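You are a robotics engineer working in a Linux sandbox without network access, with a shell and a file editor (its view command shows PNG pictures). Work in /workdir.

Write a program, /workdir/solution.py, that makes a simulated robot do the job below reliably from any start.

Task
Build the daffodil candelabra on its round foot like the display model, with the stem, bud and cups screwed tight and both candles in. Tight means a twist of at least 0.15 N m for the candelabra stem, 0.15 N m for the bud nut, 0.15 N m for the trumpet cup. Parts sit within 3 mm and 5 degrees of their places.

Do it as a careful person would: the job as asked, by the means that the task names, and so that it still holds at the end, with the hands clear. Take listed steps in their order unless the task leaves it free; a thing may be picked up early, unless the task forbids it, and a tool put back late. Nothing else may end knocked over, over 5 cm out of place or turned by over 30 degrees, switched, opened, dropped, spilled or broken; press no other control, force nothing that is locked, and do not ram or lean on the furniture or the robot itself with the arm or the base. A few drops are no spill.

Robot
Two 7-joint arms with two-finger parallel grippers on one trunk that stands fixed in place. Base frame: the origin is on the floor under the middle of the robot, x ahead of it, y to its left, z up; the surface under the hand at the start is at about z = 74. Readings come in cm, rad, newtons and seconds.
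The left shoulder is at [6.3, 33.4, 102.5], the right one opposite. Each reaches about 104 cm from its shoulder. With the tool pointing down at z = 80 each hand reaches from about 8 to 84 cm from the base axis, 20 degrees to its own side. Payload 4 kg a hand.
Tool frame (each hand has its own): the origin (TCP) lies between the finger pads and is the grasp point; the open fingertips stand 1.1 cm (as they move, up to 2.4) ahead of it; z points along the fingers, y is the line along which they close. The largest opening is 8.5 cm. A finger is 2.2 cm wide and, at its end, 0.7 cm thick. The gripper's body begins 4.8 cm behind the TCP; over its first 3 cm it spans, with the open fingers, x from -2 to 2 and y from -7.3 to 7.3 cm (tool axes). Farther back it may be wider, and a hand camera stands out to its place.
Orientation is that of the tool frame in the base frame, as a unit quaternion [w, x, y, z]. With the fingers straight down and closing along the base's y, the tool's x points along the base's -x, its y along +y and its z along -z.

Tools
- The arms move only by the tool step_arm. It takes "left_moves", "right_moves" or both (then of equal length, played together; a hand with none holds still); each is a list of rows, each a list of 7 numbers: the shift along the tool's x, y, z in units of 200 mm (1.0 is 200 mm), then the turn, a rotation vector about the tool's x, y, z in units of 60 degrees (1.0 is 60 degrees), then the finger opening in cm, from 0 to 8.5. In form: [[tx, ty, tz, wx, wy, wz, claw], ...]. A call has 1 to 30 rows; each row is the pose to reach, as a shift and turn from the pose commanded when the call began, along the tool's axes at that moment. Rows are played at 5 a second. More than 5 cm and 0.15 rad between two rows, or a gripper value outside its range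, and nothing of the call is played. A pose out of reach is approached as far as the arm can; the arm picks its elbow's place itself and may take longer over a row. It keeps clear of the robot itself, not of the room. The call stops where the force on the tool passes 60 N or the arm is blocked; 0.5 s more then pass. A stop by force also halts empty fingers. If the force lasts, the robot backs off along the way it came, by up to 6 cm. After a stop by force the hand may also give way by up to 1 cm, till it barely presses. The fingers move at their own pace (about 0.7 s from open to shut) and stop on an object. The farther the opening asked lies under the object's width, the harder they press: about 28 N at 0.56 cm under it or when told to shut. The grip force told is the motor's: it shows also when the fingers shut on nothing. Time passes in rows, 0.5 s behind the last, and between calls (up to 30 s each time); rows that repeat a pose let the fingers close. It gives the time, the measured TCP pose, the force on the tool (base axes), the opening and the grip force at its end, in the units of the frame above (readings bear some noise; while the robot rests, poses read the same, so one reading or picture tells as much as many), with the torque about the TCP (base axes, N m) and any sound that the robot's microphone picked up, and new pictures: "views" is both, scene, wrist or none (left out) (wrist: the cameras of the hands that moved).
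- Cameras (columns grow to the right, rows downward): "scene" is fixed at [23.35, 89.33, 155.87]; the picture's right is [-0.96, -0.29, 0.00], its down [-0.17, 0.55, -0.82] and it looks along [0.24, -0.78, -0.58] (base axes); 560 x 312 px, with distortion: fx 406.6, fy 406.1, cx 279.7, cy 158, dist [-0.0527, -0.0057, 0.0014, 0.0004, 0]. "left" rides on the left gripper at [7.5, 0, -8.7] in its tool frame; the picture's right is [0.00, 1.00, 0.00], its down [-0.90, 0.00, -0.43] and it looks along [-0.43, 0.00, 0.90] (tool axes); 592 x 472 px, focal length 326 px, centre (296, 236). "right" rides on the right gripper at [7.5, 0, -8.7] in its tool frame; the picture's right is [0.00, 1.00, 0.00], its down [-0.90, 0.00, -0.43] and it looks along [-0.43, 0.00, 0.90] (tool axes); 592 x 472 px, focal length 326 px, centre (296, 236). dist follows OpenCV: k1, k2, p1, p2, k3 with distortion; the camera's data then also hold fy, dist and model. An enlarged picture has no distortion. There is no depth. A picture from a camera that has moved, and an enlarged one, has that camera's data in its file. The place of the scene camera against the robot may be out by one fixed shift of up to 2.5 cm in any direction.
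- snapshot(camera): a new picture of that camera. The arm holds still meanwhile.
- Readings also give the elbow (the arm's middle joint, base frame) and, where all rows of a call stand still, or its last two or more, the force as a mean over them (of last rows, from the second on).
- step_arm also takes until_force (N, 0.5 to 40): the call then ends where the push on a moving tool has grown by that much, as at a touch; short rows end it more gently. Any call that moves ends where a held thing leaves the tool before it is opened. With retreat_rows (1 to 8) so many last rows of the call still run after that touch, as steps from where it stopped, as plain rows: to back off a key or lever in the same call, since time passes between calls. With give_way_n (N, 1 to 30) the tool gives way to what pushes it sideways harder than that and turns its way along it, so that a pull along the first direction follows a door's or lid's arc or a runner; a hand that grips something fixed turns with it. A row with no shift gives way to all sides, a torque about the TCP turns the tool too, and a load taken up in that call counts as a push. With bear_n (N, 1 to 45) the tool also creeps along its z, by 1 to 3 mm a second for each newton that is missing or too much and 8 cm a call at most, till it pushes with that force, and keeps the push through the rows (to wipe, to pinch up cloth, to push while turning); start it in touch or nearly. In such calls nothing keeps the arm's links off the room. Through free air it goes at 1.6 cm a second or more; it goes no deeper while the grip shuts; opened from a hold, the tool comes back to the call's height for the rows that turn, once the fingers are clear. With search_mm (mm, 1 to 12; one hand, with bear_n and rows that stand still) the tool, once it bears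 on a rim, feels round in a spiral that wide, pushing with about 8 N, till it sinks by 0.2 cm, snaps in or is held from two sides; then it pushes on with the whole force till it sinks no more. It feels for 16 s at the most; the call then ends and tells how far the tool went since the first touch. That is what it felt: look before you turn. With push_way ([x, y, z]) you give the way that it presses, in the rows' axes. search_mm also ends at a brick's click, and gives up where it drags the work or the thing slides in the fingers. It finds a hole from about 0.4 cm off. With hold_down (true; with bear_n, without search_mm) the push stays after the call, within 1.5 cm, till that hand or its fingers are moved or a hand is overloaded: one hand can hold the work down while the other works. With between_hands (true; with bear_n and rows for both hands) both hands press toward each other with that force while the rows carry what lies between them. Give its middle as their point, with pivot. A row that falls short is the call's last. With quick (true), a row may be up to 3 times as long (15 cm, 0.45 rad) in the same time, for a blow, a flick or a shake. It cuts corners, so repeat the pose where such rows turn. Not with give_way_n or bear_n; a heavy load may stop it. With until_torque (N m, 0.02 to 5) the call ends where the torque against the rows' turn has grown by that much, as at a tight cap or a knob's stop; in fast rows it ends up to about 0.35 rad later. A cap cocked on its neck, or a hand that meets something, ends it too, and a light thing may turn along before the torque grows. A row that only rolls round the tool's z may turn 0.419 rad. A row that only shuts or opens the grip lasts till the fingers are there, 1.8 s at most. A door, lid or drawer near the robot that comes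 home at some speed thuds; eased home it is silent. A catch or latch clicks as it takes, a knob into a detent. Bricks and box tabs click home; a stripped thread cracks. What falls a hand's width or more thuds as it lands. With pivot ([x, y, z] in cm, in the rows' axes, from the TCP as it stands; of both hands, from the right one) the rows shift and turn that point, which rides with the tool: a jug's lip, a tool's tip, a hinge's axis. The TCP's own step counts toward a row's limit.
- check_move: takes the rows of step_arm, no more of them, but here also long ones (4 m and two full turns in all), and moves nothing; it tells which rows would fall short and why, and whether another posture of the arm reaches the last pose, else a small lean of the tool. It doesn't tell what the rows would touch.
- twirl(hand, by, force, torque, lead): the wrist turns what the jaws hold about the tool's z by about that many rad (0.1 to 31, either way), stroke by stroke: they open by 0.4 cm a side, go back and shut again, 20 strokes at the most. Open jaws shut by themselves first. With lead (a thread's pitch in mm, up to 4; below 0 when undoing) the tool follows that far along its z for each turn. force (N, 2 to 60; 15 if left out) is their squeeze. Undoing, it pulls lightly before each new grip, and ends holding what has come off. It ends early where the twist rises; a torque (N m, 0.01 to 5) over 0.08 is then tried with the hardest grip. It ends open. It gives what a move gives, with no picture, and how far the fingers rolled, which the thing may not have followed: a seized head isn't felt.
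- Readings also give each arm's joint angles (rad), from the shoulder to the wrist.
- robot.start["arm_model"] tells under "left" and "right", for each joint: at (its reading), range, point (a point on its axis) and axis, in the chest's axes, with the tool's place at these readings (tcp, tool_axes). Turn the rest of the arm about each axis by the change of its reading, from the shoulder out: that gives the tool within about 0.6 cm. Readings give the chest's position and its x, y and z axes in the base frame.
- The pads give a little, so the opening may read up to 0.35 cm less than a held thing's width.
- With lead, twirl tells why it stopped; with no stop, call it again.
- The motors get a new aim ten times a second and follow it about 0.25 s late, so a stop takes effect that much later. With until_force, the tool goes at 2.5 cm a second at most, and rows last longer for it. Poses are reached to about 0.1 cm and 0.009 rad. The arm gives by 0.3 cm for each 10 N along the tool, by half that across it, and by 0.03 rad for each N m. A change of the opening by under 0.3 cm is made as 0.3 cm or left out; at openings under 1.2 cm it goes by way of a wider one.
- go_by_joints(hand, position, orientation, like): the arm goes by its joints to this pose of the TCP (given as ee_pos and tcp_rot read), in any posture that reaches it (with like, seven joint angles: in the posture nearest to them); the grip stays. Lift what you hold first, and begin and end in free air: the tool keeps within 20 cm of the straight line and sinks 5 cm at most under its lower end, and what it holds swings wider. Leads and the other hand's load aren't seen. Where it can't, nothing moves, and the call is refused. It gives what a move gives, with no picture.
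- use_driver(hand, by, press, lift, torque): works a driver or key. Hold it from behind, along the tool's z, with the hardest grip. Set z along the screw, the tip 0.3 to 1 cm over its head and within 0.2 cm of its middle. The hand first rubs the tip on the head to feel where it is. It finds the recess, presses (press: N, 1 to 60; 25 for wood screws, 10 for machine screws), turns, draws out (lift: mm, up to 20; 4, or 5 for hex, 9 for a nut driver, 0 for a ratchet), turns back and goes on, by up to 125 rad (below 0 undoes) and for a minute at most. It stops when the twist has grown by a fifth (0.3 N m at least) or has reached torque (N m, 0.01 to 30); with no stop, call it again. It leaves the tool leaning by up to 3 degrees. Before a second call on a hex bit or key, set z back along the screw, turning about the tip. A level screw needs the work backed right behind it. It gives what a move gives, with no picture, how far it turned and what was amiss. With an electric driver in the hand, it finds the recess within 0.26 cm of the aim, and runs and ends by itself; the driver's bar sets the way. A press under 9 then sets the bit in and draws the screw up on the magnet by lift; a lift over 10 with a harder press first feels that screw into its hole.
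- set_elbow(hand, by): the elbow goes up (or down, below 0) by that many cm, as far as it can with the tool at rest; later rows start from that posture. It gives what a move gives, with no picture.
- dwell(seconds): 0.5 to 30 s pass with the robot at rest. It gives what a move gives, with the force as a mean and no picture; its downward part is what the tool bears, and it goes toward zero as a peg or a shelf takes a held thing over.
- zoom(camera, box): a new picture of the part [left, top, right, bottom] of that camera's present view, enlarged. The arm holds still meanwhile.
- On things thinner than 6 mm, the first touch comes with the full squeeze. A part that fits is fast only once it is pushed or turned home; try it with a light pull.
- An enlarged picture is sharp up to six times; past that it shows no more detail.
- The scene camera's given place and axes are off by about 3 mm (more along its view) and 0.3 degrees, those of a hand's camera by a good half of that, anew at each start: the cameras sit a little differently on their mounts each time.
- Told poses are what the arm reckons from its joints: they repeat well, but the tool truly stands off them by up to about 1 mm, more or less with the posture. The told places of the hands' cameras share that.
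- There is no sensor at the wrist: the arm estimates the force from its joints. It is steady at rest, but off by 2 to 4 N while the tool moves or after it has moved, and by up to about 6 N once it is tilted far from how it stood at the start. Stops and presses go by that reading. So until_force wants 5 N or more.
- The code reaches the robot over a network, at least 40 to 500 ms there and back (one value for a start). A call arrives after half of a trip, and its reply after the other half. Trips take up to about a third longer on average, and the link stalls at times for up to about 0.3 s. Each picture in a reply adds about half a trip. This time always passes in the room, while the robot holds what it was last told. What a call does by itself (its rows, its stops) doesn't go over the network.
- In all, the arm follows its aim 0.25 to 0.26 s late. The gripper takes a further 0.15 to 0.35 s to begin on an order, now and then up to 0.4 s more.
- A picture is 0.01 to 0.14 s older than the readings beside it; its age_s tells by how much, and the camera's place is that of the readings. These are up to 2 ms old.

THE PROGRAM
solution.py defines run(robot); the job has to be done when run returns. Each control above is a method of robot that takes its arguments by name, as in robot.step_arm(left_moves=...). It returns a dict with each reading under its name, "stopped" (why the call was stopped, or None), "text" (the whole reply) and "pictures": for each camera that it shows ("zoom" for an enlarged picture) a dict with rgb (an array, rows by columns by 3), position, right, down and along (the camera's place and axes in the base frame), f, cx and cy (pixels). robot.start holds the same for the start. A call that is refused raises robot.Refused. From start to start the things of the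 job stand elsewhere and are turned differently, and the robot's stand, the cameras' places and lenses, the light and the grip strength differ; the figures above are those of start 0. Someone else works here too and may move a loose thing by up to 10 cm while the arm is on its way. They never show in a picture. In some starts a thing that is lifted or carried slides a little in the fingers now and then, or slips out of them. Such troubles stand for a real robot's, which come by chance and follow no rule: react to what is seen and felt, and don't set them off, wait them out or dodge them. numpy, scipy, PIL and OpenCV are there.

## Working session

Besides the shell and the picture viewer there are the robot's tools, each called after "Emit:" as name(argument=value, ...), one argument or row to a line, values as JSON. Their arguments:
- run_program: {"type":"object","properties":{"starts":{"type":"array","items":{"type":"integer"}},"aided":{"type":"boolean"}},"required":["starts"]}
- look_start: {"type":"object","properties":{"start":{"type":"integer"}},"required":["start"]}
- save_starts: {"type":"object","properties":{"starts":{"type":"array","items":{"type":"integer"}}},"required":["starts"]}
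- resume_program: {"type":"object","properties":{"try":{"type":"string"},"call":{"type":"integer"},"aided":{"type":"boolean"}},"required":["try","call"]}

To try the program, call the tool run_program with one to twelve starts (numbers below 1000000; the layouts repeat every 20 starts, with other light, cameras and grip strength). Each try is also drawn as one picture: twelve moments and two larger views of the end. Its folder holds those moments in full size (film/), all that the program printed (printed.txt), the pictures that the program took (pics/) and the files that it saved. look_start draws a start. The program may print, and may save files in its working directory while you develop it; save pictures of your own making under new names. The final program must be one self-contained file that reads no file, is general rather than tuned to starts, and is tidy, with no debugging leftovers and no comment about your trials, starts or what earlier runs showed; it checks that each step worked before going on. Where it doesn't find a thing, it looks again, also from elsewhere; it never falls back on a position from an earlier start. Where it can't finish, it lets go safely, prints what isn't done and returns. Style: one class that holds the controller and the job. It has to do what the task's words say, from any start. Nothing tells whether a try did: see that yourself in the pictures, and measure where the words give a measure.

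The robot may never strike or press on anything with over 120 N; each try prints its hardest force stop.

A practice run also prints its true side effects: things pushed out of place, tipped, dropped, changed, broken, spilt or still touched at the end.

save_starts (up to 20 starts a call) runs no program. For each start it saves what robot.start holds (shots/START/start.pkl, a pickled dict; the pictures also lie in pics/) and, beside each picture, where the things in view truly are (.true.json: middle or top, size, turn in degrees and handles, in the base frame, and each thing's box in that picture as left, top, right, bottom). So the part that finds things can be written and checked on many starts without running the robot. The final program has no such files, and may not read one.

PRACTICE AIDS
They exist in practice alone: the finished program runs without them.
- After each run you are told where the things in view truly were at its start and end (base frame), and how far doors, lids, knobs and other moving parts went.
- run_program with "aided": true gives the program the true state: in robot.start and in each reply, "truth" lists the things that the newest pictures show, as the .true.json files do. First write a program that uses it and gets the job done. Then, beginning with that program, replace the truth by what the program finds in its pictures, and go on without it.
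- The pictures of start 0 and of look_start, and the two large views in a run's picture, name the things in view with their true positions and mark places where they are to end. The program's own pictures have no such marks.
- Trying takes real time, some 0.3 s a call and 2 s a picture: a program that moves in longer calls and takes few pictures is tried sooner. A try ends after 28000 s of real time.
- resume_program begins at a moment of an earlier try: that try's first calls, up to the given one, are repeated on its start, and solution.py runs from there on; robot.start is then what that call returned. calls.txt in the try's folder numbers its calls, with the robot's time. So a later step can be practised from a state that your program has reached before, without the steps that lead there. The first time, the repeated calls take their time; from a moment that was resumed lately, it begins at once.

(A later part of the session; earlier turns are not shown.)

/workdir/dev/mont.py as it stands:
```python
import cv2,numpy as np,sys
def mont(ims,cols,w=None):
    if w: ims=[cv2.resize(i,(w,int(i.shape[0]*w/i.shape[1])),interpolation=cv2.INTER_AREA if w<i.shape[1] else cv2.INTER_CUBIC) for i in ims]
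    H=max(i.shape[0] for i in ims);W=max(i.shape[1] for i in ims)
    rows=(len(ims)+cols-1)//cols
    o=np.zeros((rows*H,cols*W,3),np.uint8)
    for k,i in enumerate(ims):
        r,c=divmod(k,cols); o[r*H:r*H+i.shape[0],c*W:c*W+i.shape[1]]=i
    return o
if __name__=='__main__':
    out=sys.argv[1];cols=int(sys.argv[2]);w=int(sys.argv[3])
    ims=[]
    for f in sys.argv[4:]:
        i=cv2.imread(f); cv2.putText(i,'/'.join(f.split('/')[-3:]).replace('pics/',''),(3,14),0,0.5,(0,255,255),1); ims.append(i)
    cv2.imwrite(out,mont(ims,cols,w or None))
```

```bash
cd /workdir; sed -n 1,330p src/60_job.py
```

```text
    def take_stock(self):
        """Find the furniture of the job and all its parts, large things first."""
        names = ["riser", "board 1", "board 2", "candle block", "foot", "arm", "stem", "collar",
                 "petals 1", "petals 2", "candle 1", "candle 2", "cup 1", "cup 2", "bud"]
        views = []
        for stations in (SURVEY, SECOND_SURVEY):
            if any(name not in self.poses for name in names):
                views += self.survey(stations)
            for name in names:
                frame = None if name in self.poses else self.spot(views, name, *WORK_AREA)
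                if frame is not None:
                    self.poses.update(dict.fromkeys((name, "model") if name == "riser" else (name,), frame))
        for name in ("foot", *STEPS):
            if name not in self.poses:
                self.poses[name] = pose((45, 0, TABLE))
                self.mislaid.add(name)
        for slab, kind, yaw in product(("board 1", "board 2"), BOARDS, (0, np.pi)):
            if slab in self.poses and kind not in self.poses:
                frame = self.poses[slab] @ upright((0, 0, 0), yaw)
                parts = np.array([self.poses[name][:2, 3] for name in BOARDS[kind]])
                posts = place(frame, [(*post, 0) for post in BOARDS[kind].values()])[:, :2]
                if all(np.linalg.norm(parts - post, axis=1).min() < 2.5 for post in posts):
                    self.poses[kind] = frame
                    del self.poses[slab]
        self.table_area = cv2.convexHull(self.obstacles(["model"])[:-1, :2].astype(np.float32))
        for hand in HANDS:
            self.park(hand)

    def stud_point(self, views, name):
        """A part's seat, from the edges of its base near there."""
        step = STEPS[name]
        cover = [(shape_named(other).mesh, self.poses[other]) for other in {*self.built, name} - {step.base}
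                 if not self.holder_of(other)]
        frame, _ = fit(views, shape_named(step.base).mesh, self.poses[step.base], [0.15] * 3 + [0.004] * 3,
                       step.at + step.tip / 2 * UP, cover, near=3.5)
        return place(frame, step.at)

    def measure_load(self, hand, *also):
        """See how the part really sits in the fingers. Gives the view, which takes in the given points too."""
        load = self.load[hand]
        shape = shape_named(load.name)
        view = self.picture(hand, np.vstack([place(self.poses[load.name], shape.cloud[::5]),
                                             *[ball(point, 1.6) for point in also]]))
        bare, tool = copy(view), self.tool(hand)
        bare.cover = view.cover[:-1]
        spins = (-0.45, -0.3, -0.15, 0.15, 0.3, 0.45) if shape.period > 1 else ()
        slides = ([(0, 0, 0, 0)], product((-0.5, 0, 0.5), (0, 0.7), (-0.3, -0.15, 0, 0.15, 0.3), (0,)),
                  product((0,), (0,), (-0.15, 0, 0.15), spins),
                  product((-0.4, 0.4), (0, 0.7), (-0.6, -0.45, 0.45, 0.6), (0,)))
        pinch, fits = place(load.frame, load.point), []
        for trials in slides:
            guesses = [tool @ pose(pinch + (x, 0, z), turn([0, angle, spin])) @ shifted(load.frame, -pinch)
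                       for x, z, angle, spin in trials]
            fits += [fit([bare], shape.mesh, guess, [0.25, 0.04, 0.25, 0.02, 0.1, 0.05], load.point, reach=0.4,
                         axes=tool[:3, :3]) for guess in guesses]
            frame, support = max(fits, key=lambda result: result[1])
            if support > GOOD_FIT + 0.08:
                break
        if support > GOOD_FIT - 0.1:
            load.frame = inverse(tool) @ frame
            self.poses[load.name] = frame
        return view

    # ------------------------------------------------------------ planning

    def seat(self, name):
        """Where a part is to end. Leaves and petals line up with the arm, as on the model."""
        step = STEPS[name]
        yaw = bearing(self.poses["collar" if name == "arm" else step.base][:3, 0])
        return upright(place(self.poses[step.base], step.at),
                       {"collar": self.direction, "arm": yaw + ARM_LEAD}.get(name, yaw))

    def seats(self, name):
        """A part's seat, turned in all the ways that are as good."""
        period = np.pi / 9 if GRIPS[kind_of(name)][0].yaws is None else shape_named(name).period
        return [self.seat(name) @ upright((0, 0, 0), yaw) for yaw in np.arange(0, 2 * np.pi - 0.01, period)]

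    def inland(self, spot):
        """How far a spot lies inside the area that is known to be table."""
        return cv2.pointPolygonTest(self.table_area, tuple(map(float, spot[:2])), True)

    def free_spots(self, name):
        """A few clear spots on the table, near a part, easy to reach and out of the candelabra's way."""
        points, middle = self.obstacles([name])[::2, :2], self.middle(name)
        size = np.linalg.norm(shape_named(name).cloud[:, :2], axis=1).max()
        rated = []
        for spot in grid_of((30, -44, TABLE), (62, 44, TABLE), 2.0):
            room = np.linalg.norm(points - spot[:2], axis=1).min() - size
            if name in STOOD_UP:
                room = min(room, np.linalg.norm(spot - self.poses["foot"][:3, 3]) - ARM_SPAN - 2 * size)
            if room > 1.5 and self.inland(spot) > size + 1:
                rated.append((np.linalg.norm(spot - middle) / 8 + abs(spot[0] - 46) / 10 - min(room, 7), spot))
        spots = []
        for _, spot in sorted(rated, key=lambda item: item[0]):
            if all(np.linalg.norm(spot - other) > 7 for other in spots):
                spots.append(spot)
        return spots[:5]

    def resting_places(self, name, tilt):
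        """Poses on the table for a part at a tilt; if it lies, then with its top toward the robot."""
        frame, cloud = self.poses[name], shape_named(name).cloud
        axes = turn(unit(swing(frame[:3, 2], UP)) * (tilt_of(frame) - tilt)) @ frame[:3, :3]
        yaws = np.radians([140, 180, 220]) - bearing(axes[:, 2]) if tilt else np.radians(np.arange(0, 360, 30))
        height = max(-np.min(cloud @ axes[2]), 0.7 * (kind_of(name) == "petals"))  # the fingers reach past a ring
        return [pose(spot + height * UP, turn(yaw * UP) @ axes) for spot, yaw in product(self.free_spots(name), yaws)]

    def grips(self, name):
        """Ways to grip a part from above: cost, the tool's pose in the part's frame, and the grip."""
        frame, options = self.poses[name], []
        leans = np.radians([0, 12, 24, 35, 45, 55, 65, 78, 90, 105, 120, 135, 150, 165, 180])
        for grip in (grip for grip in GRIPS[kind_of(name)] if tilt_of(frame) >= grip.tilt):
            yaws = np.radians(grip.yaws) if grip.yaws else bearing(frame[2, :2]) + np.arange(32) * np.pi / 16
            for yaw, skew, lean in product(yaws, np.radians(grip.skews), np.r_[leans, -leans[1:]]):
                axes = turn([0, grip.slope, 0]) @ turn((yaw + skew) * UP) @ FINGERS_DOWN @ turn([0, lean, 0])
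                rise = frame[2, :3] @ axes
                if rise[2] > -0.45 or abs(rise[1]) > 0.45:
                    continue
                cost = grip.cost + 5 * skew ** 2 + 3 * abs(lean) + 3 * (1 + rise[2]) + 3 * abs(rise[1])
                for extra, bite, aside in ((0, grip.bite, 0), (0.4, 0.6, 0.3), (0.8, 0.45, 0.45), (CHANCY, 0.1, 0.45)):
                    offset = (aside * np.sign(rise[0]) * (abs(rise[0]) > 0.1), 0, bite - fingertip(grip.width))
                    options.append((cost + extra, pose(grip.point + axes @ offset, axes), grip))
        return sorted(options, key=lambda option: option[0])

    def plan_pick(self, name, seats, hands=HANDS):
        """How one of the hands can take a part so that it can bring it to one of the seats; None if none can."""
        frame, points = self.poses[name], self.obstacles([name])
        own, best = place(frame, shape_named(name).cloud), (np.inf, None)
        for cost, in_part, grip in self.grips(name):
            if cost >= best[0]:
                break
            tool = frame @ in_part
            if cost + min(self.effort(hand, tool) for hand in hands) >= best[0]:
                continue
            for play in (1.8, 1.0):
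                boxes = hand_boxes(grip.width + play)
                gap = min(clearance(tool @ pose((0, 0, -back)), boxes, points) + 0.1 * back for back in (0, 2, 4.5))
                if gap > 0.5:
                    break
            gap = min(gap, *[clearance(shifted(tool, lift * UP), hand_boxes(grip.width), points) for lift in (0, 3.5)])
            if gap < -0.15 or clearance(tool, boxes[BEHIND_FINGERS], own) < 0.3:
                continue
            cost += 2 * max(0, 0.8 - gap) + (CHANCY - 20 * gap) * (gap < 0.12)
            for hand in hands:
                total = cost + self.effort(hand, tool)
                if total < best[0] and self.reaches(hand, tool, tool @ pose((0, 0, -4.5)), shifted(tool, 3.5 * UP)):
                    total += self.plan_put(hand, inverse(in_part), grip.width, seats, points, best[0] - total)[0]
                    if total < best[0]:
                        best = (total, SimpleNamespace(hand=hand, tool=tool, grip=grip, opening=grip.width + play,
                                                       seats=seats, for_seat=False, sure=total < CHANCY))
        return best[1]

    def plan_put(self, hand, in_hand, width, seats, points, limit=np.inf):
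        """The cost and the seat, of those given, that best suits a part which sits so in a hand."""
        boxes, best = hand_boxes(width + 1.2), (limit, None)
        tools = [seat @ inverse(in_hand) for seat in seats]
        costs = [max(self.effort(hand, tool), self.effort(hand, shifted(tool, 5.5 * UP))) for tool in tools]
        for k in np.argsort(costs):
            if costs[k] >= best[0]:
                break
            gap = min(clearance(tools[k] @ pose((0, 0, -back)), boxes, points) for back in (0, 4.5))
            cost = costs[k] + 0.7 * max(0, 2.0 - gap)
            if gap > 0.15 and cost < best[0] and self.reaches(hand, tools[k], shifted(tools[k], 5.5 * UP)):
                best = (cost, seats[k])
        return best if best[1] is not None else (np.inf, None)

    def imagine(self, poses):
        """A copy to plan with, in which things have other poses."""
        trial = copy(self)
        trial.poses, trial.built = {**self.poses, **poses}, list(self.built)
        return trial

    def ways_to_fetch(self, name, turn_round):
        """Plans to take a part: for its seat, to stand it up, to turn it over or to lay it better; None for a failure.

        The bud and the cups go onto their short threads only from an upright stand."""
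        if STEPS[name].base in self.built and (tilt_of(self.poses[name]) < UPRIGHT or name not in STOOD_UP):
            plan = self.plan_pick(name, self.seats(name))
            if plan:
                plan.for_seat = True
            yield plan
        if kind_of(name) in ("bud", "cup", "collar", "petals"):
            yield self.plan_pick(name, self.resting_places(name, 0))
        if kind_of(name) in ("cup", "petals") and tilt_of(self.poses[name]) > np.pi - UPRIGHT:
            yield from (self.plan_pick(name, PASSING_PLACES[hand], [hand]) for hand in HANDS)
        if turn_round:
            lying = [rest for rest, _ in shape_named(name).rests if 60 < rest < 100]
            places = (frame for rest in lying for frame in self.resting_places(name, np.radians(rest))
                      if self.imagine({name: frame}).can_fetch(name, turn_round=False))
            yield self.plan_pick(name, list(islice(places, 4)))

    def can_fetch(self, name, turn_round=True):
        return any(plan and plan.sure for plan in self.ways_to_fetch(name, turn_round))

    def plan_fetch(self, name):
        """The first way to take a part that is sure to work, else the first that may, else None."""
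        chancy = None
        for plan in filter(None, self.ways_to_fetch(name, turn_round=True)):
            if plan.sure:
                return plan
            chancy = chancy or plan
        return chancy

    def plan_slide(self, name):
        """A hand, its pose with shut fingers on a low part's top, and a shift into the open; or None."""
        own, points = place(self.poses[name], shape_named(name).cloud), self.obstacles([name])
        middle, boxes = self.middle(name), hand_boxes(0)
        top = np.r_[middle[:2], own[np.linalg.norm(own[:, :2] - middle[:2], axis=1) < 1.3, 2].max()]
        if top[2] > TABLE + 4.8:
            return None
        around = KDTree(points[points[:, 2] > own[:, 2].min() + 0.3])
        ways = [7 * level(angle) for angle in np.arange(16) * np.pi / 8]
        rooms = np.array([[around.query(own + share * way)[0].min() for share in np.linspace(0, 1, 6)] for way in ways])
        clear = [ways[k] for k in np.argsort(-rooms[:, -1]) if rooms[k].min() > min(rooms[k, 0], 0.8) - 0.15]
        tools = [tool_pose(top + 0.5 * UP, yaw, lean * level(yaw + np.pi / 2)) @ pose((np.sign(lean), 0, -fingertip(0)))
                 for lean, yaw in product((0, 0.3, -0.3, 0.6, -0.6, 0.9), np.arange(18) * np.pi / 9)]
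        for way, tool, hand in product(clear, tools, HANDS):
            stations = [tool @ pose((0, 0, -4.5)), tool, shifted(tool, way / 2), shifted(tool, way)]
            if (self.effort(hand, tool) < 2 and all(clearance(each, boxes, points) > 0.3 for each in stations)
                    and clearance(tool, boxes[BEHIND_FINGERS], own) > 0.6 and self.reaches(hand, *stations)
                    and self.inland(middle + way) > 0):
                return hand, tool, way
        return None

    def holds(self, hand):
        """Ways for a hand to press both fingertips on the foot's slope, cheapest first."""
        points, options = self.obstacles(["foot"]), []
        angles, leans = np.radians(np.arange(-10, 161, 10)) * SIDE[hand], np.radians([38, 44, 50, 56, 62])
        for (out, opening, cost), angle, lean in product(HOLDS, angles, leans):
            outward, boxes = level(angle), hand_boxes(opening)
            axes = tool_pose((0, 0, 0), angle, lean * level(angle + np.pi / 2))[:3, :3]
            touch = self.poses["foot"][:3, 3] + out * outward + 1.0 * UP
            tool = pose(touch - axes @ (-1.1, 0, fingertip(opening)), axes)
            ready = shifted(tool, (7.5 - out) * outward + 4 * UP)
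            cost += max(self.effort(hand, tool), self.effort(hand, ready)) + max(0, abs(angle) - 1.9)
            gap = clearance(tool, boxes[BEHIND_FINGERS], points) if cost < np.inf else 0
            for way in np.linspace(shifted(tool, 0.8 * UP), ready, 3):
                if gap > 0.5:
                    gap = min(gap, clearance(way, boxes, points))
            if gap > 0.5:
                options.append(SimpleNamespace(cost=cost + 1.5 * max(0, 2 - gap), hand=hand, tool=tool, ready=ready,
                                               opening=opening))
        return sorted(options, key=lambda hold: hold.cost)

    def plan_screwing(self, name):
        """The cost and the plan for one hand to turn a part while the other holds the foot down."""
        grip, best = GRIPS[kind_of(name)][0], (np.inf, None)
        point = place(self.poses[name], grip.point) + (fingertip(grip.width) - grip.bite) * UP
        boxes, points = hand_boxes(grip.width + 1.6), self.obstacles([name])
        rolls = np.radians(np.arange(-140, 141, 10))
        for hand in HANDS:
            facing = bearing(point - self.chains[hand].points[1]) + np.pi
            tools = [tool_pose(point, facing - roll) for roll in rolls]
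            free = [clearance(tool, boxes, points) > 0.3 for tool in tools]
            if not self.reaches(hand, tool_pose(point + 4.5 * UP, facing)):
                continue
            for hold in self.holds(OTHER[hand]):
                if hold.cost + 0.8 >= best[0]:
                    break
                if not self.reaches(hold.hand, hold.tool, hold.ready):
                    continue
                holder = place(hold.tool, hand_points(hold.opening))
                holder = holder[holder[:, 2] > point[2] - 5]
                holder, run = np.vstack([holder, holder + UP]), 0
                for last, tool in enumerate(tools):
                    run = run + 1 if free[last] and clearance(tool, boxes, holder) > 1.4 else 0
                    if run > 4:
                        first = last + 1 - min(run, 16)
                        sweep = rolls[last] - rolls[first]
                        total = hold.cost + 2 / sweep + max(self.effort(hand, tools[k]) for k in (first, last))
                        if total < best[0]:
                            best = (total, SimpleNamespace(hand=hand, start=tools[first], sweep=sweep, hold=hold))
        return best

    def rehearse(self, foot, direction):
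        """The job step by step in the mind: gives each part with how things stand just before it goes on."""
        trial = self.imagine({"foot": foot})
        trial.direction = direction
        for name in STEPS:
            yield name, trial
            trial = trial.imagine({name: trial.seat(name)})
            trial.built.append(name)

    def plan_direction(self, foot):
        """The direction of the arm that leaves most room to screw and shuts in no part, or None."""
        rated = []
        for direction in np.radians(np.arange(0, 180, 15)):
            cost = 0.0
            for name, trial in self.rehearse(foot, direction):
                if STEPS[name].turns and cost < np.inf:
                    cost += trial.imagine({name: trial.seat(name)}).plan_screwing(name)[0]
            if cost < np.inf:
                rated.append((cost, direction))
        for _, direction in sorted(rated):
            if all(name in self.mislaid or trial.can_fetch(name) for name, trial in self.rehearse(foot, direction)):
                return direction
        return min(rated)[1] if rated else None

    # ------------------------------------------------------------ handling parts

    def close_look(self, name, hand, yaw=None):
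        """The stance from which to measure a loose thing."""
        return hand, self.middle(name), min(shape_named(name).size + 1.6, 9), yaw

    def stance_to_fetch(self, name):
        plan = self.plan_fetch(name)
        if plan is None:
            return self.close_look(name, HANDS[int(self.middle(name)[1] < 0)])
        return self.close_look(name, plan.hand, yaw_and_lean(plan.tool)[0])

    def pick(self, name, plan):
        """Take a part, after a last look at it, and lift it."""
        hand, grip = plan.hand, plan.grip
        self.use(hand)
        self.travel(hand, plan.tool @ pose((0, 0, -4.5)), plan.opening)
        view = self.picture(hand, place(self.poses[name], shape_named(name).cloud[::5]) + ball(0, 0.8)[:, None])
        frame, support = self.best_fit([view], name, [self.poses[name]])
        moved = np.linalg.norm(place(frame, grip.point) - place(self.poses[name], grip.point))
        if support < GOOD_FIT - 0.12 or moved > 0.6:
            self.shunned.append(plan.tool)
            raise RuntimeError("it is no longer where it was")
        self.grasp(name, plan)
        self.line(hand, shifted(self.tool(hand), 3.5 * UP), 0.8)

    def grasp(self, name, plan):
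        hand, grip = plan.hand, plan.grip
        self.feel_way(hand, plan.tool, 1.0, 10)
        if distance(self.tool(hand), plan.tool) < 0.5:
            self.set_claw(hand, 0)
        if abs(self.opening(hand) - grip.width) > 0.45:
```

```bash
cd /workdir; sed -n 355,560p src/50_control.py; sed -n 135,240p src/30_vision.py; grep -n -A3 "^SURVEY\|^SECOND_SURVEY\|^WORK_AREA\|^GOOD_FIT\|^LAST" src/*.py
```

```text
        views = [self.picture(hand, ball(place(self.tool(hand), (0, side * 4.8, -0.8)), 2.6)) for side in (1, -1)]
        for view in views:
            view.frame, view.cover = CAMERA, []
        pads, support = fit(views, mesh_of(pad_skins()), pose(), [0.3] * 3 + [0.003] * 3, reach=0.5)
        if support > GOOD_FIT:
            self.mount[hand] = inverse(pads) @ CAMERA

    def survey(self, stations):
        """Views of the whole table from high above."""
        taken = []
        for hand, x, y, yaw in stations:
            if abs(self.tool(OTHER[hand])[1, 3] - y) < 30:
                self.park(OTHER[hand])
            self.travel(hand, tool_pose((x, y, SURVEY_HEIGHT), np.radians(yaw)))
            if hand not in self.mount and not self.load[hand]:
                self.calibrate(hand)
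            view = self.picture(hand)
            if hand not in self.tint:
                table = grid_of((34, -40, TABLE), (66, 45, TABLE), 1.0)
                columns, rows = project(view, table[uncovered(view, table, [])]).astype(int).T
                view.tint = self.tint[hand] = np.median(view.chroma[rows, columns], axis=0)
            taken.append(view)
        return taken

    def viewpoints(self, hand, centre, yaw, heights, aside):
        """Two tool poses, side by side, from which the camera sees a point."""
        boxes, points = self.bulk(hand, WIDE_OPEN), self.obstacles(hand=hand)
        choices = product(np.radians(np.arange(-180, 180, 20)), (2.0, 5.5, 9.0), heights, (0, 0.3, 0.6))
        options = [(abs(extra) / 2 + abs(ahead - 5.5) * 0.06 + height / 10 + lean * 3, yaw + extra, ahead, height, lean)
                   for extra, ahead, height, lean in choices]
        best = (np.inf, None)
        for cost, angle, ahead, height, lean in sorted(options):
            if cost >= best[0]:
                break
            axes = tool_pose((0, 0, 0), angle, -lean * level(angle + np.pi / 2))[:3, :3]
            tools = [pose(centre - axes @ (CAMERA[:3, 3] + (-ahead, side, height)), axes) for side in (aside, -aside)]
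            cost += max(self.effort(hand, tool) for tool in tools)
            if (cost < best[0] and all(clearance(tool, boxes, points) > 1.8 for tool in tools)
                    and self.reaches(hand, *tools)):
                best = (cost, tools)
        if best[1] is None:
            raise RuntimeError("there is no place to look from")
        return sorted(best[1], key=lambda tool: distance(tool, self.tool(hand)))

    def look(self, hand, centre, radius, yaw=None, overview=False):
        """Views of a ball round a point from two places: close by, or higher up if the ball is large."""
        self.use(hand)
        yaw = yaw_and_lean(self.tool(hand))[0] if yaw is None else yaw
        heights, aside = ((17, 20, 24, 29, 36), 6.5) if radius < 13 else ((34, 40, 46), 8.0)
        views = []
        for tool in self.viewpoints(hand, centre, yaw, heights, aside):
            self.travel(hand, tool)
            views += [self.picture(hand, ball(centre, radius))] + ([self.picture(hand)] if overview else [])
        return views

    def shape(self, name):
        """A thing's shape; the foot's takes in what is built on it, and may have been turned a little."""
        if name != "foot" or len(self.built) == 1:
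            return shape_named(name)
        skins = [place(self.poses[part], skin) - self.poses["foot"][:3, 3]
                 for part in self.group(name) for skin in SKINS[kind_of(part)]]
        return shape_of(skins, MIXED, 1.5, np.pi / 2, (0, 0))

    def group(self, name):
        """The parts that are matched as one with a thing. The leaves can turn against the arm."""
        if name != "foot":
            return [name]
        return [part for part in self.built if part != "collar" or "arm" not in self.built]

    def middle(self, name):
        return place(self.poses[name], shape_named(name).middle)

    def cover(self, name, low=True):
        """Meshes with poses of the other things that may hide a thing; low ones only if asked for."""
        return [(shape_named(other).mesh, frame) for other, frame in self.poses.items()
                if other not in self.group(name) and other not in self.mislaid and not self.holder_of(other)
                and (low or "board" not in other and other not in ("candle block", "foot"))]

    def on_ground(self, spots):
        """The spots, raised where they lie over a board."""
        spots = spots.copy()
        for name, frame in self.poses.items():
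            if "board" in name:
                spots[np.all(np.abs(place(inverse(frame), spots)[:, :2]) < BOARD_SIZE[:2], axis=1), 2] += BOARD_SIZE[2]
        return spots

    def best_fit(self, views, name, guesses, reach=0.4):
        """The pose that suits the views best, of those that the guesses lead to, and its support."""
        shape, loose = self.shape(name), name in STEPS
        spread = [0.4, 0.4, 0.3, 0.12, 0.12, 0.15] if loose else [0.5, 0.5, 0.15, 0.002, 0.002, 0.08]
        cover = [(mesh, frame) for mesh, frame in self.cover(name) if distance(frame, guesses[0]) < 30]
        return max((fit(views, shape.mesh, guess, spread, shape.middle, cover, reach=reach) for guess in guesses),
                   key=lambda result: result[1])

    def spot(self, views, name, low, high):
        """Search wide views for a thing between two corners of the table. Gives its pose, or None."""
        shape, step = self.shape(name), 0.4 if name in STEPS else 0.8
        spots = grid_of(low, high, step)
        if name in STEPS:
            spreads = [np.linalg.norm(spots[:, :2] - chain.points[1][:2], axis=1) for chain in self.chains.values()]
            spots = self.on_ground(spots[np.min(spreads, axis=0) < ARM_REACH + 6])
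        twins = [self.middle(other) for other in self.poses.keys() - self.mislaid - {name}
                 if kind_of(other) == kind_of(name)]
        best = (GOOD_MERIT, None)
        for rest in rests_of(shape, step):
            found = search(views, shape, spots, [rest], step, self.cover(name, low=name not in STEPS))
            for score, guess in distinct(found, shape, 4):
                if score + 0.9 > best[0]:
                    frame, support = self.best_fit(views, name, [guess], 2 * step)
                    points = place(frame, shape.cloud[::len(shape.cloud) // 40])
                    in_sight = sum(uncovered(view, points, self.cover(name)).mean() for view in views)
                    merit = score + support * min(1, in_sight / 0.6)
                    if merit > best[0] and all(np.linalg.norm(place(frame, shape.middle) - twin) > 2 for twin in twins):
                        best = (merit, frame)
            if best[0] > GOOD_MERIT + 0.3:
                break
        return best[1]

    def match(self, views, name):
        """A thing's pose in close views, if it is about where it was: at rest, or else turned any way."""
        shape, middle = self.shape(name), self.middle(name)
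        frame, support = self.best_fit(views, name, [self.poses[name]])
        rests = rests_of(shape, 0.25 if name in STEPS else 0.5)
        spots = grid_of(np.r_[middle[:2] - 2, TABLE], np.r_[middle[:2] + 2, TABLE], 0.2)
        trials = [(self.on_ground(spots) if name in STEPS else spots, rests, 0.25)]
        if name in STEPS:
            trials.append((grid_of(middle - (2, 2, 1.2), middle + 2, 0.4), [(0, all_attitudes(shape, 0.45))], 0.45))
        for spots, rests, step in trials:
            found = search(views, shape, spots, rests, step, self.cover(name, low=False))
            guesses = [frame] + [guess for _, guess in distinct(found, shape, 4)]
            frame, support = self.best_fit(views, name, guesses, 2 * step)
            if support > GOOD_FIT + 0.08:
                break
        return frame if support > GOOD_FIT else None

    def set_pose(self, name, frame):
        """Note where a thing is; what is built moves with the foot."""
        self.mislaid.discard(name)
        if name != "foot" or name not in self.poses:
            self.poses[name] = frame
            return
        change = upright(frame[:3, 3], bearing(frame[:3, 0])) @ inverse(self.poses["foot"])
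        carried = [part for part in STEPS if part in self.built or self.near_seat(part)]
        self.poses.update({part: change @ self.poses[part] for part in carried}, foot=pose(frame[:3, 3]))

    def follow_leaves(self, views):
        guesses = [self.poses["collar"] @ upright((0, 0, 0), yaw) for yaw in (0, 0.1, 0.2, 0.3, -0.1, -0.2)]
        frame, support = self.best_fit(views, "collar", guesses)
        if support > GOOD_FIT:
            self.poses["collar"] = upright(self.poses["collar"][:3, 3], bearing(frame[:3, 0]))

    def find(self, name, stance):
        """Measure where a thing is, and search ever wider for it if it has gone. Gives the close views.

        stance() tells the hand to look with, the point and radius to look at, and the hand's best yaw."""
        with_arm = name == "foot" and "arm" in self.built
        for scope in ("there", "near", "table", "all round")[name in self.mislaid:]:
            if scope == "near":
                self.last_seen[name] = self.poses[name]
                centre = np.r_[self.middle(name)[:2], TABLE]
                hand = self.active if self.load[self.active] or abs(centre[1]) < 12 else HANDS[int(centre[1] < 0)]
                views = self.look(hand, centre + 2 * UP, 19)
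                frame = self.spot(views, name, centre - (17, 17, 0), centre + (17, 17, 0))
            elif scope == "table":
                frame = self.spot(self.survey(SURVEY), name, *WORK_AREA)
            elif scope == "all round":
                frame = self.spot(self.survey(SECOND_SURVEY), name, *WIDE_AREA)
            else:
                frame = self.poses[name]
            for _ in range(3):
                if frame is None:
                    break
                self.set_pose(name, frame)
                hand, centre, radius, yaw = stance()
                views = self.look(hand, centre, radius, yaw, overview=with_arm)
                frame, before = self.match(views, name), self.middle(name)
                if frame is not None and np.linalg.norm(place(frame, shape_named(name).middle) - before) < 1.2:
                    self.set_pose(name, frame)
                    self.last_seen.pop(name, None)
                    if with_arm:
                        self.follow_leaves(views)
                    return views
                if frame is None:
                    self.shunned.append(self.tool(hand))
        self.mislaid.add(name)
        raise LookupError(f"the {name} is nowhere to be seen")
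# ---------------------------------------------------------------- searching for shapes

def clues(view, colour, blur, cover):
    """Four maps: edges (two, by their doubled angle), where the colour is, and what is in sight."""
    across, down = (cv2.Sobel(view.lab, -1, dx, 1 - dx, ksize=1) for dx in (1, 0))
    field = np.sum((across + 1j * down) ** 2, axis=2)
    slope, way = np.sqrt(np.abs(field)), np.exp(0.5j * np.angle(field))
    grid, step = np.dstack(np.indices(slope.shape, np.float32)[::-1]), np.dstack([way.real, way.imag])
    ridge = np.all([slope >= cv2.remap(slope, grid + sign * step, None, cv2.INTER_LINEAR) for sign in (1, -1)], 0)
    field = way ** 2 * ridge * edge_strength(view, slope)
    edges = cv2.GaussianBlur(np.dstack([field.real, field.imag]), (0, 0), blur) * blur * 2.5
    edges /= np.maximum(np.linalg.norm(edges, axis=2, keepdims=True), 1)
    coloured = np.all((view.chroma > view.tint + colour[0]) & (view.chroma < view.tint + colour[1]), axis=2)
    sight = np.ones(slope.shape, np.uint8)
    for mesh, frame in [*cover, *view.cover]:
        for face in project(view, place(frame, mesh.faces)):
            cv2.fillConvexPoly(sight, face.astype(np.int32), 0)
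    return (np.dstack([edges, coloured, sight]) * sight[..., None]).astype(np.float32)


def read_off(view, maps, points, shifts):
    """The maps' values at the points, for each shift of them."""
    axes = view.frame[:3, :3]
    x, y, z = (np.add.outer(np.float32(shifts @ axis), np.float32((points - view.frame[:3, 3]) @ axis))
               for axis in axes.T)
    scale = np.float32(view.f) / np.maximum(z, 1)
    column, row = np.float32(view.centre)
    return cv2.remap(maps, x * scale + column, y * scale + row, cv2.INTER_NEAREST)


def rests_of(shape, step):
    """For each way to rest: the height of the middle over the ground, and the axes at each yaw."""
    rests = []
    for tilt, lift in shape.rests:
        axes = turn([np.radians(tilt), 0, 0])
        period = shape.period if tilt % 180 == 0 else 2 * np.pi
        yaws = np.linspace(-period / 2, period / 2, int(period * shape.size / (1.6 * step)) + 1, endpoint=False)
        rests.append((lift - np.min((shape.cloud - shape.middle) @ axes[2]), [turn(yaw * UP) @ axes for yaw in yaws]))
    return rests


def all_attitudes(shape, step):
    """Axes for every way in which a shape can be turned."""
    spacing = max(2.2 * step / shape.size, 0.2)
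    count = int(4 * np.pi / spacing ** 2)
    rolls = np.linspace(0, shape.period, int(shape.period / spacing) + 1, endpoint=False)
    return [turn(2.4 * k * UP) @ turn([np.arccos(1 - (2 * k + 1) / count), 0, 0]) @ turn(roll * UP)
            for k in range(count) for roll in rolls]


def grid_of(low, high, step):
    ticks = [np.arange(a, b + 1e-6, step) for a, b in zip(low, high)]
    return np.stack(np.meshgrid(*ticks), -1).reshape(-1, 3)


def search(views, shape, spots, rests, step, cover=()):
    """Try a shape at each of the spots in each way to rest. Gives scores with poses, the best first."""
    body = shape.cloud[np.linspace(0, len(shape.cloud) - 1, 25).astype(int)] - shape.middle
    distances = [np.percentile(np.linalg.norm(spots - view.frame[:3, 3], axis=1), 20) for view in views]
    maps = [clues(view, shape.colour, max(0.5 * step * view.f / distance, 1.2), cover)
            for view, distance in zip(views, distances)]
    tiles = np.floor((spots[:, :2] - spots[:, :2].min(0)) / (0.4 * min(distances))) @ (1000, 1)
    found = []
    for (height, turns), tile in product(rests, np.unique(tiles)):
        middles = spots[tiles == tile] + height * UP
        hints = np.array([read_off(view, picture, body @ turns[0].T, middles)[..., 2].mean(1)
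                          for view, picture in zip(views, maps)])
        middles = middles[hints.max(0) > 0.1]
        if not len(middles):
            continue
        centre = middles.mean(0)
        for axes in turns:
            sums = np.zeros((len(middles), 4))
            for view, picture, hint in zip(views, maps, hints.max(1)):
                if hint > 0.03:
                    points, normals = outline(view, shape.mesh, pose(centre - axes @ shape.middle, axes), 70)
                    doubled = (normals @ (1, 1j)) ** 2
                    values = read_off(view, picture, np.vstack([points - centre, body @ axes.T]), middles)
                    weights = np.zeros((len(points) + len(body), 4, 4), np.float32)
                    weights[:len(points), :2, 0] = np.c_[doubled.real, doubled.imag] / len(points)
                    weights[:len(points), 3, 1] = 1 / len(points)
                    weights[len(points):, 2:, 2:] = np.eye(2) / len(body)
                    sums += values.reshape(len(middles), -1) @ weights.reshape(-1, 4)
            edges, rim_seen, coloured, body_seen = sums.T
            scores = edges / (rim_seen + 0.2) + 0.3 * coloured / (body_seen + 0.2)
            for _ in range(2):
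                best = np.argmax(scores)
                found.append((scores[best], pose(middles[best] - axes @ shape.middle, axes)))
                scores[np.linalg.norm(middles - middles[best], axis=1) < 2.5] = -1
    return sorted(found, key=lambda item: -item[0])


def distinct(found, shape, count):
    """The best of the poses that a search gave, without those that are much the same."""
    kept, length = [], min(shape.size, 8) if shape.period > 1.5 else 0
    for score, frame in found[:400]:
        marks = place(frame, shape.middle + [(0, 0, 0), (0, 0, 3), (length, 0, 0)])
        if score > 0.6 * found[0][0] and all(np.linalg.norm(marks - other) > 0.9 for _, _, other in kept):
            kept.append((score, frame, marks))
    return [(score, frame) for score, frame, _ in kept[:count]]
src/50_control.py:7:SURVEY = (("right", 47, -32, -90), ("left", 48, 8, 0), ("left", 47, 10, 90), ("left", 47, 32, 90),
src/50_control.py-8-          ("right", 47, -10, -90))
src/50_control.py:9:SECOND_SURVEY = (("right", 46, -40, -45), ("right", 48, -8, 0), ("right", 38, -18, -130), ("left", 38, 18, 130),
src/50_control.py-10-                 ("left", 46, 42, 45))
src/50_control.py:11:SURVEY_HEIGHT = TABLE + 39
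src/50_control.py:12:WORK_AREA = ((16, -62, TABLE), (92, 66, TABLE))
src/50_control.py-13-WIDE_AREA = ((-6, -62, TABLE), (92, 66, TABLE))  # with the robot's own plate, onto which a part may roll
src/50_control.py-14-SAFE_INLAND = 14.0  # a part that falls so far in from the table's edge is unlikely to roll off
src/50_control.py:15:GOOD_FIT = 0.5
src/50_control.py-16-GOOD_MERIT = 0.85
src/50_control.py-17-HOME_JOINTS = (-0.8, 0.33, -0.75, 1.3, 0.2, 1.6, 0.0)  # the elbow up and out
src/50_control.py-18-HOLDS = ((2.0, 6.4, 0), (3.5, 5.0, 1.5))  # how far from the foot's middle, the opening, and the cost
```

```bash
cd /workdir; P=runs/039_start231/pics; python3 dev/mont.py view/m231.png 4 400 $P/003_zoom.png $P/004_zoom.png $P/009_zoom.png $P/010_zoom.png $P/025_right.png $P/036_zoom.png $P/040_zoom.png $P/043_zoom.png $P/047_zoom.png $P/078_zoom.png $P/081_zoom.png $P/111_zoom.png; Q=runs/039_start237/pics; R=runs/038_start221/pics; python3 dev/mont.py view/m237.png 4 360 $Q/1007_zoom.png $Q/1011_zoom.png $Q/1015_zoom.png $Q/1019_zoom.png $R/974_zoom.png $R/979_zoom.png $R/983_zoom.png $R/987_zoom.png; cat dev/fake.py | head -80; cat dev/t_stock.py
```

```text
"""kinematic stand-in for dry runs: vision always confirms the expected poses"""
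import sys,json,pickle,time,os,glob
exec(''.join(open(f).read() for f in sorted(glob.glob('/workdir/src/*.py'))))
real_fit=fit
def fit(views,mesh,frame,*a,**k): return frame,.8
exec(open('/workdir/dev/logger.py').read()); _L.save=False
B=CandelabraBuilder
def match(s,v,n): return s.poses[n]
B.match=match
class Fake:
    class Refused(Exception): pass
    def __init__(s,n):
        s.start=pickle.load(open(f'/workdir/shots/{n}/start.pkl','rb')); s.s=dict(s.start); s.pics=0; s.gap=9; s.bad=0
    def ret(s,stopped=None):
        s.s['stopped']=stopped; s.s['text']='every row is in reach'; return dict(s.s)
    def put(s,h,t):
        x,y,z,w=Rotation.from_matrix(t[:3,:3]).as_quat(); s.s[h+'_ee_pos']=list(t[:3,3].round(3)); s.s[h+'_tcp_rot']=[w,x,y,z]
        q=elbow_up_joints(s.b.chains[h],t); s.s[h+'_joint angles']=list(q.round(2)) if q is not None else [0]*6+[SIDE[h]*wrist_roll(s.b.chains[h],t)]
        if q is None: s.bad+=1; log('NO IK',h,T(t))
    def step_arm(s,left_moves=None,right_moves=None,**k):
        st=None
        for h,rows in(('left',left_moves),('right',right_moves)):
            if not rows: continue
            assert len(rows)<=30
            last=np.eye(4); t0=s.b.tool(h)
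            for r in rows:
                M=pose(np.array(r[:3])*20,turn(np.array(r[3:6])*np.pi/3)); D=inverse(last)@M; last=M; w=rotvec_of(D[:3,:3])
                assert np.linalg.norm(D[:3,3])<=5 and (np.linalg.norm(w)<=.15 or (np.linalg.norm(w[:2])<1e-6 and abs(w[2])<.419)),(D[:3,3],w)
            t=t0@M
            if 'bear_n' in k: t=shifted(t,-.7*UP); s.s[h+'_force']=[0,0,25]
            s.put(h,t); s.s[h+'_gripper_width']=r[6]
            if r[6]==0:
                c=[(np.linalg.norm(place(F,g.point)-t[:3,3]),g.width) for n,F in s.b.poses.items() for g in GRIPS.get(kind_of(n),[]) if kind_of(n)!="bud" or (abs(t[:3,1]@F[:3,2])>.7)==(g.slope>1)]
                s.s[h+'_gripper_width']=s.b.load[h].width if s.b.load[h] else min(c)[1]
            s.s[h+'_torque']=[0,0,.3*(r[6]==0)]
            s.s['t']=round(s.s['t']+len(rows)/5+.7,1)
        return s.ret(st)
    def go_by_joints(s,hand,position,orientation,like):
        w,x,y,z=orientation; s.put(hand,pose(position,Rotation.from_quat([x,y,z,w]).as_matrix())); return s.ret()
    def set_elbow(s,**k): return s.ret()
    def pic(s,camera):
        p=dict(s.start['pictures'][camera]); s.pics+=1
        c=s.b.tool(camera)@CAMERA; p.update(position=c[:3,3],right=c[:3,0],down=c[:3,1],along=c[:3,2],rgb=p['rgb'][:8,:8])
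        return dict(pictures={camera:p,'zoom':p},text='')
    def snapshot(s,camera): return s.pic(camera)
    def zoom(s,camera,box): return s.pic(camera)
    def check_move(s,**k): return {'text':'every row is in reach'}
    def dwell(s,**k): return s.ret()
HOME_JOINTS=(-.25,.33,0,1.2,0,1.6,0)
_route=B.route
def route(s,h,g):
    ps=_route(s,h,g); bx,pt=s.bulk(h,s.claw[h]),s.obstacles(hand=h); gs=[clearance(p,bx,pt) for p in ps]
    if min(gs)<min(gs[-1],clearance(s.tool(h),bx,pt),1.5)-.25: log('TIGHT ROUTE',np.round([g for g in gs if g<2.4],1))
    bad=[p for p in ps if elbow_up_joints(s.chains[h],p) is None]
    if len(bad)>8: log('ROUTE NOIK',len(bad),T(bad[0]))
    return ps
B.route=route
def dry(n,edit=None):
    D=f'/tmp/fk{n}'; os.makedirs(D,exist_ok=True); os.chdir(D); os.system('rm -f *'); _L.f=None; _L.n=0; _L.depth=0
    f=Fake(n); b=B(f); f.b=b; t=time.time(); b.tint={h:(0,0) for h in HANDS}
    def ts():
        b.poses,b.table_area,b.mislaid=pickle.load(open(f'/workdir/dev/stock{n}.pkl','rb'))
        for k in('petals 1','petals 2'):
            F=b.poses[k]
            if F[2,3]<76.3 and 'petal board' in b.poses: b.poses[k]=upright(min([place(b.poses['petal board'],(*p,2.6)) for p in BOARDS['petal board'].values()],key=lambda p:np.linalg.norm(p-F[:3,3])),bearing(F[:3,0]))
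        if tilt_of(b.poses['cup 1'])>2.5: b.poses['cup 1']=pose(np.r_[b.middle('cup 1')[:2],74])
        if edit: edit(b)
    b.take_stock=ts
    b.build(); print(n,'sim',f.s['t'],'cpu',round(time.time()-t),'calls',_L.n,'pics',f.pics,'noik',f.bad,'dir',b.direction and round(np.degrees(b.direction)),flush=True)
    os.system("grep -E 'TIGHT|NOIK|NO IK|RAISED' log.txt | cut -c1-170 | head -4")
    return b
if __name__=='__main__':
    for n in map(int,sys.argv[1:]): dry(n)
exec(open('/workdir/dev/vis.py').read())
_bf=CandelabraBuilder.best_fit
for n in map(int,sys.argv[1:]):
    r,T=layout(n); b=builder(n); vs=surveyviews(r); L=[vs,[]]; b.survey=lambda st:L.pop(0); t0=time.time()
    M={}; _d=distinct
    def spot(views,name,lo,hi,M=M):
        global distinct
        S=[];P=[]
        def dd(f,s,c): o=_d(f,s,c); S.extend(x[0] for x in o); return o
        distinct=dd; b.best_fit=lambda *a:(P.append(_bf(b,*a)),P[-1])[1]
        f=CandelabraBuilder.spot(b,views,name,lo,hi); distinct=_d
        k=kind_of(name); tr=T.get(k,[]) if k!='board' else T['stem board']+T['petal board']; good=bad=0
        for s,(fr,su) in zip(S,P):
            c=place(fr,(0,0,HC.get(k,0))); d=min([np.linalg.norm(c[:2]-t['centre'][:2]) for t in tr]+[99])
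            if d<1.5: good=max(good,s+su)
            elif d>3: bad=max(bad,s+su)
        c=None if f is None else place(f,(0,0,HC.get(k,0)))
        e=9 if f is None else min([np.linalg.norm((c-t['centre'])[:3 if k in HC else 2]) for t in tr]+[99])
        M[name]=(good,bad,e); return f
    b.spot=spot; b.take_stock()
    print(n,f'{time.time()-t0:.0f}s',' '.join(f"{k[:3]}{g:.2f}/{bd:.2f}"+(f'(E{e:.1f})' if e>.4 else '') for k,(g,bd,e) in M.items()).replace('0.','.'),[k for k in b.poses if k.startswith('board')],b.mislaid or '',flush=True)
    pickle.dump((b.poses,b.table_area,b.mislaid),open(f'/workdir/dev/stock{n-20}.pkl','wb'))
```

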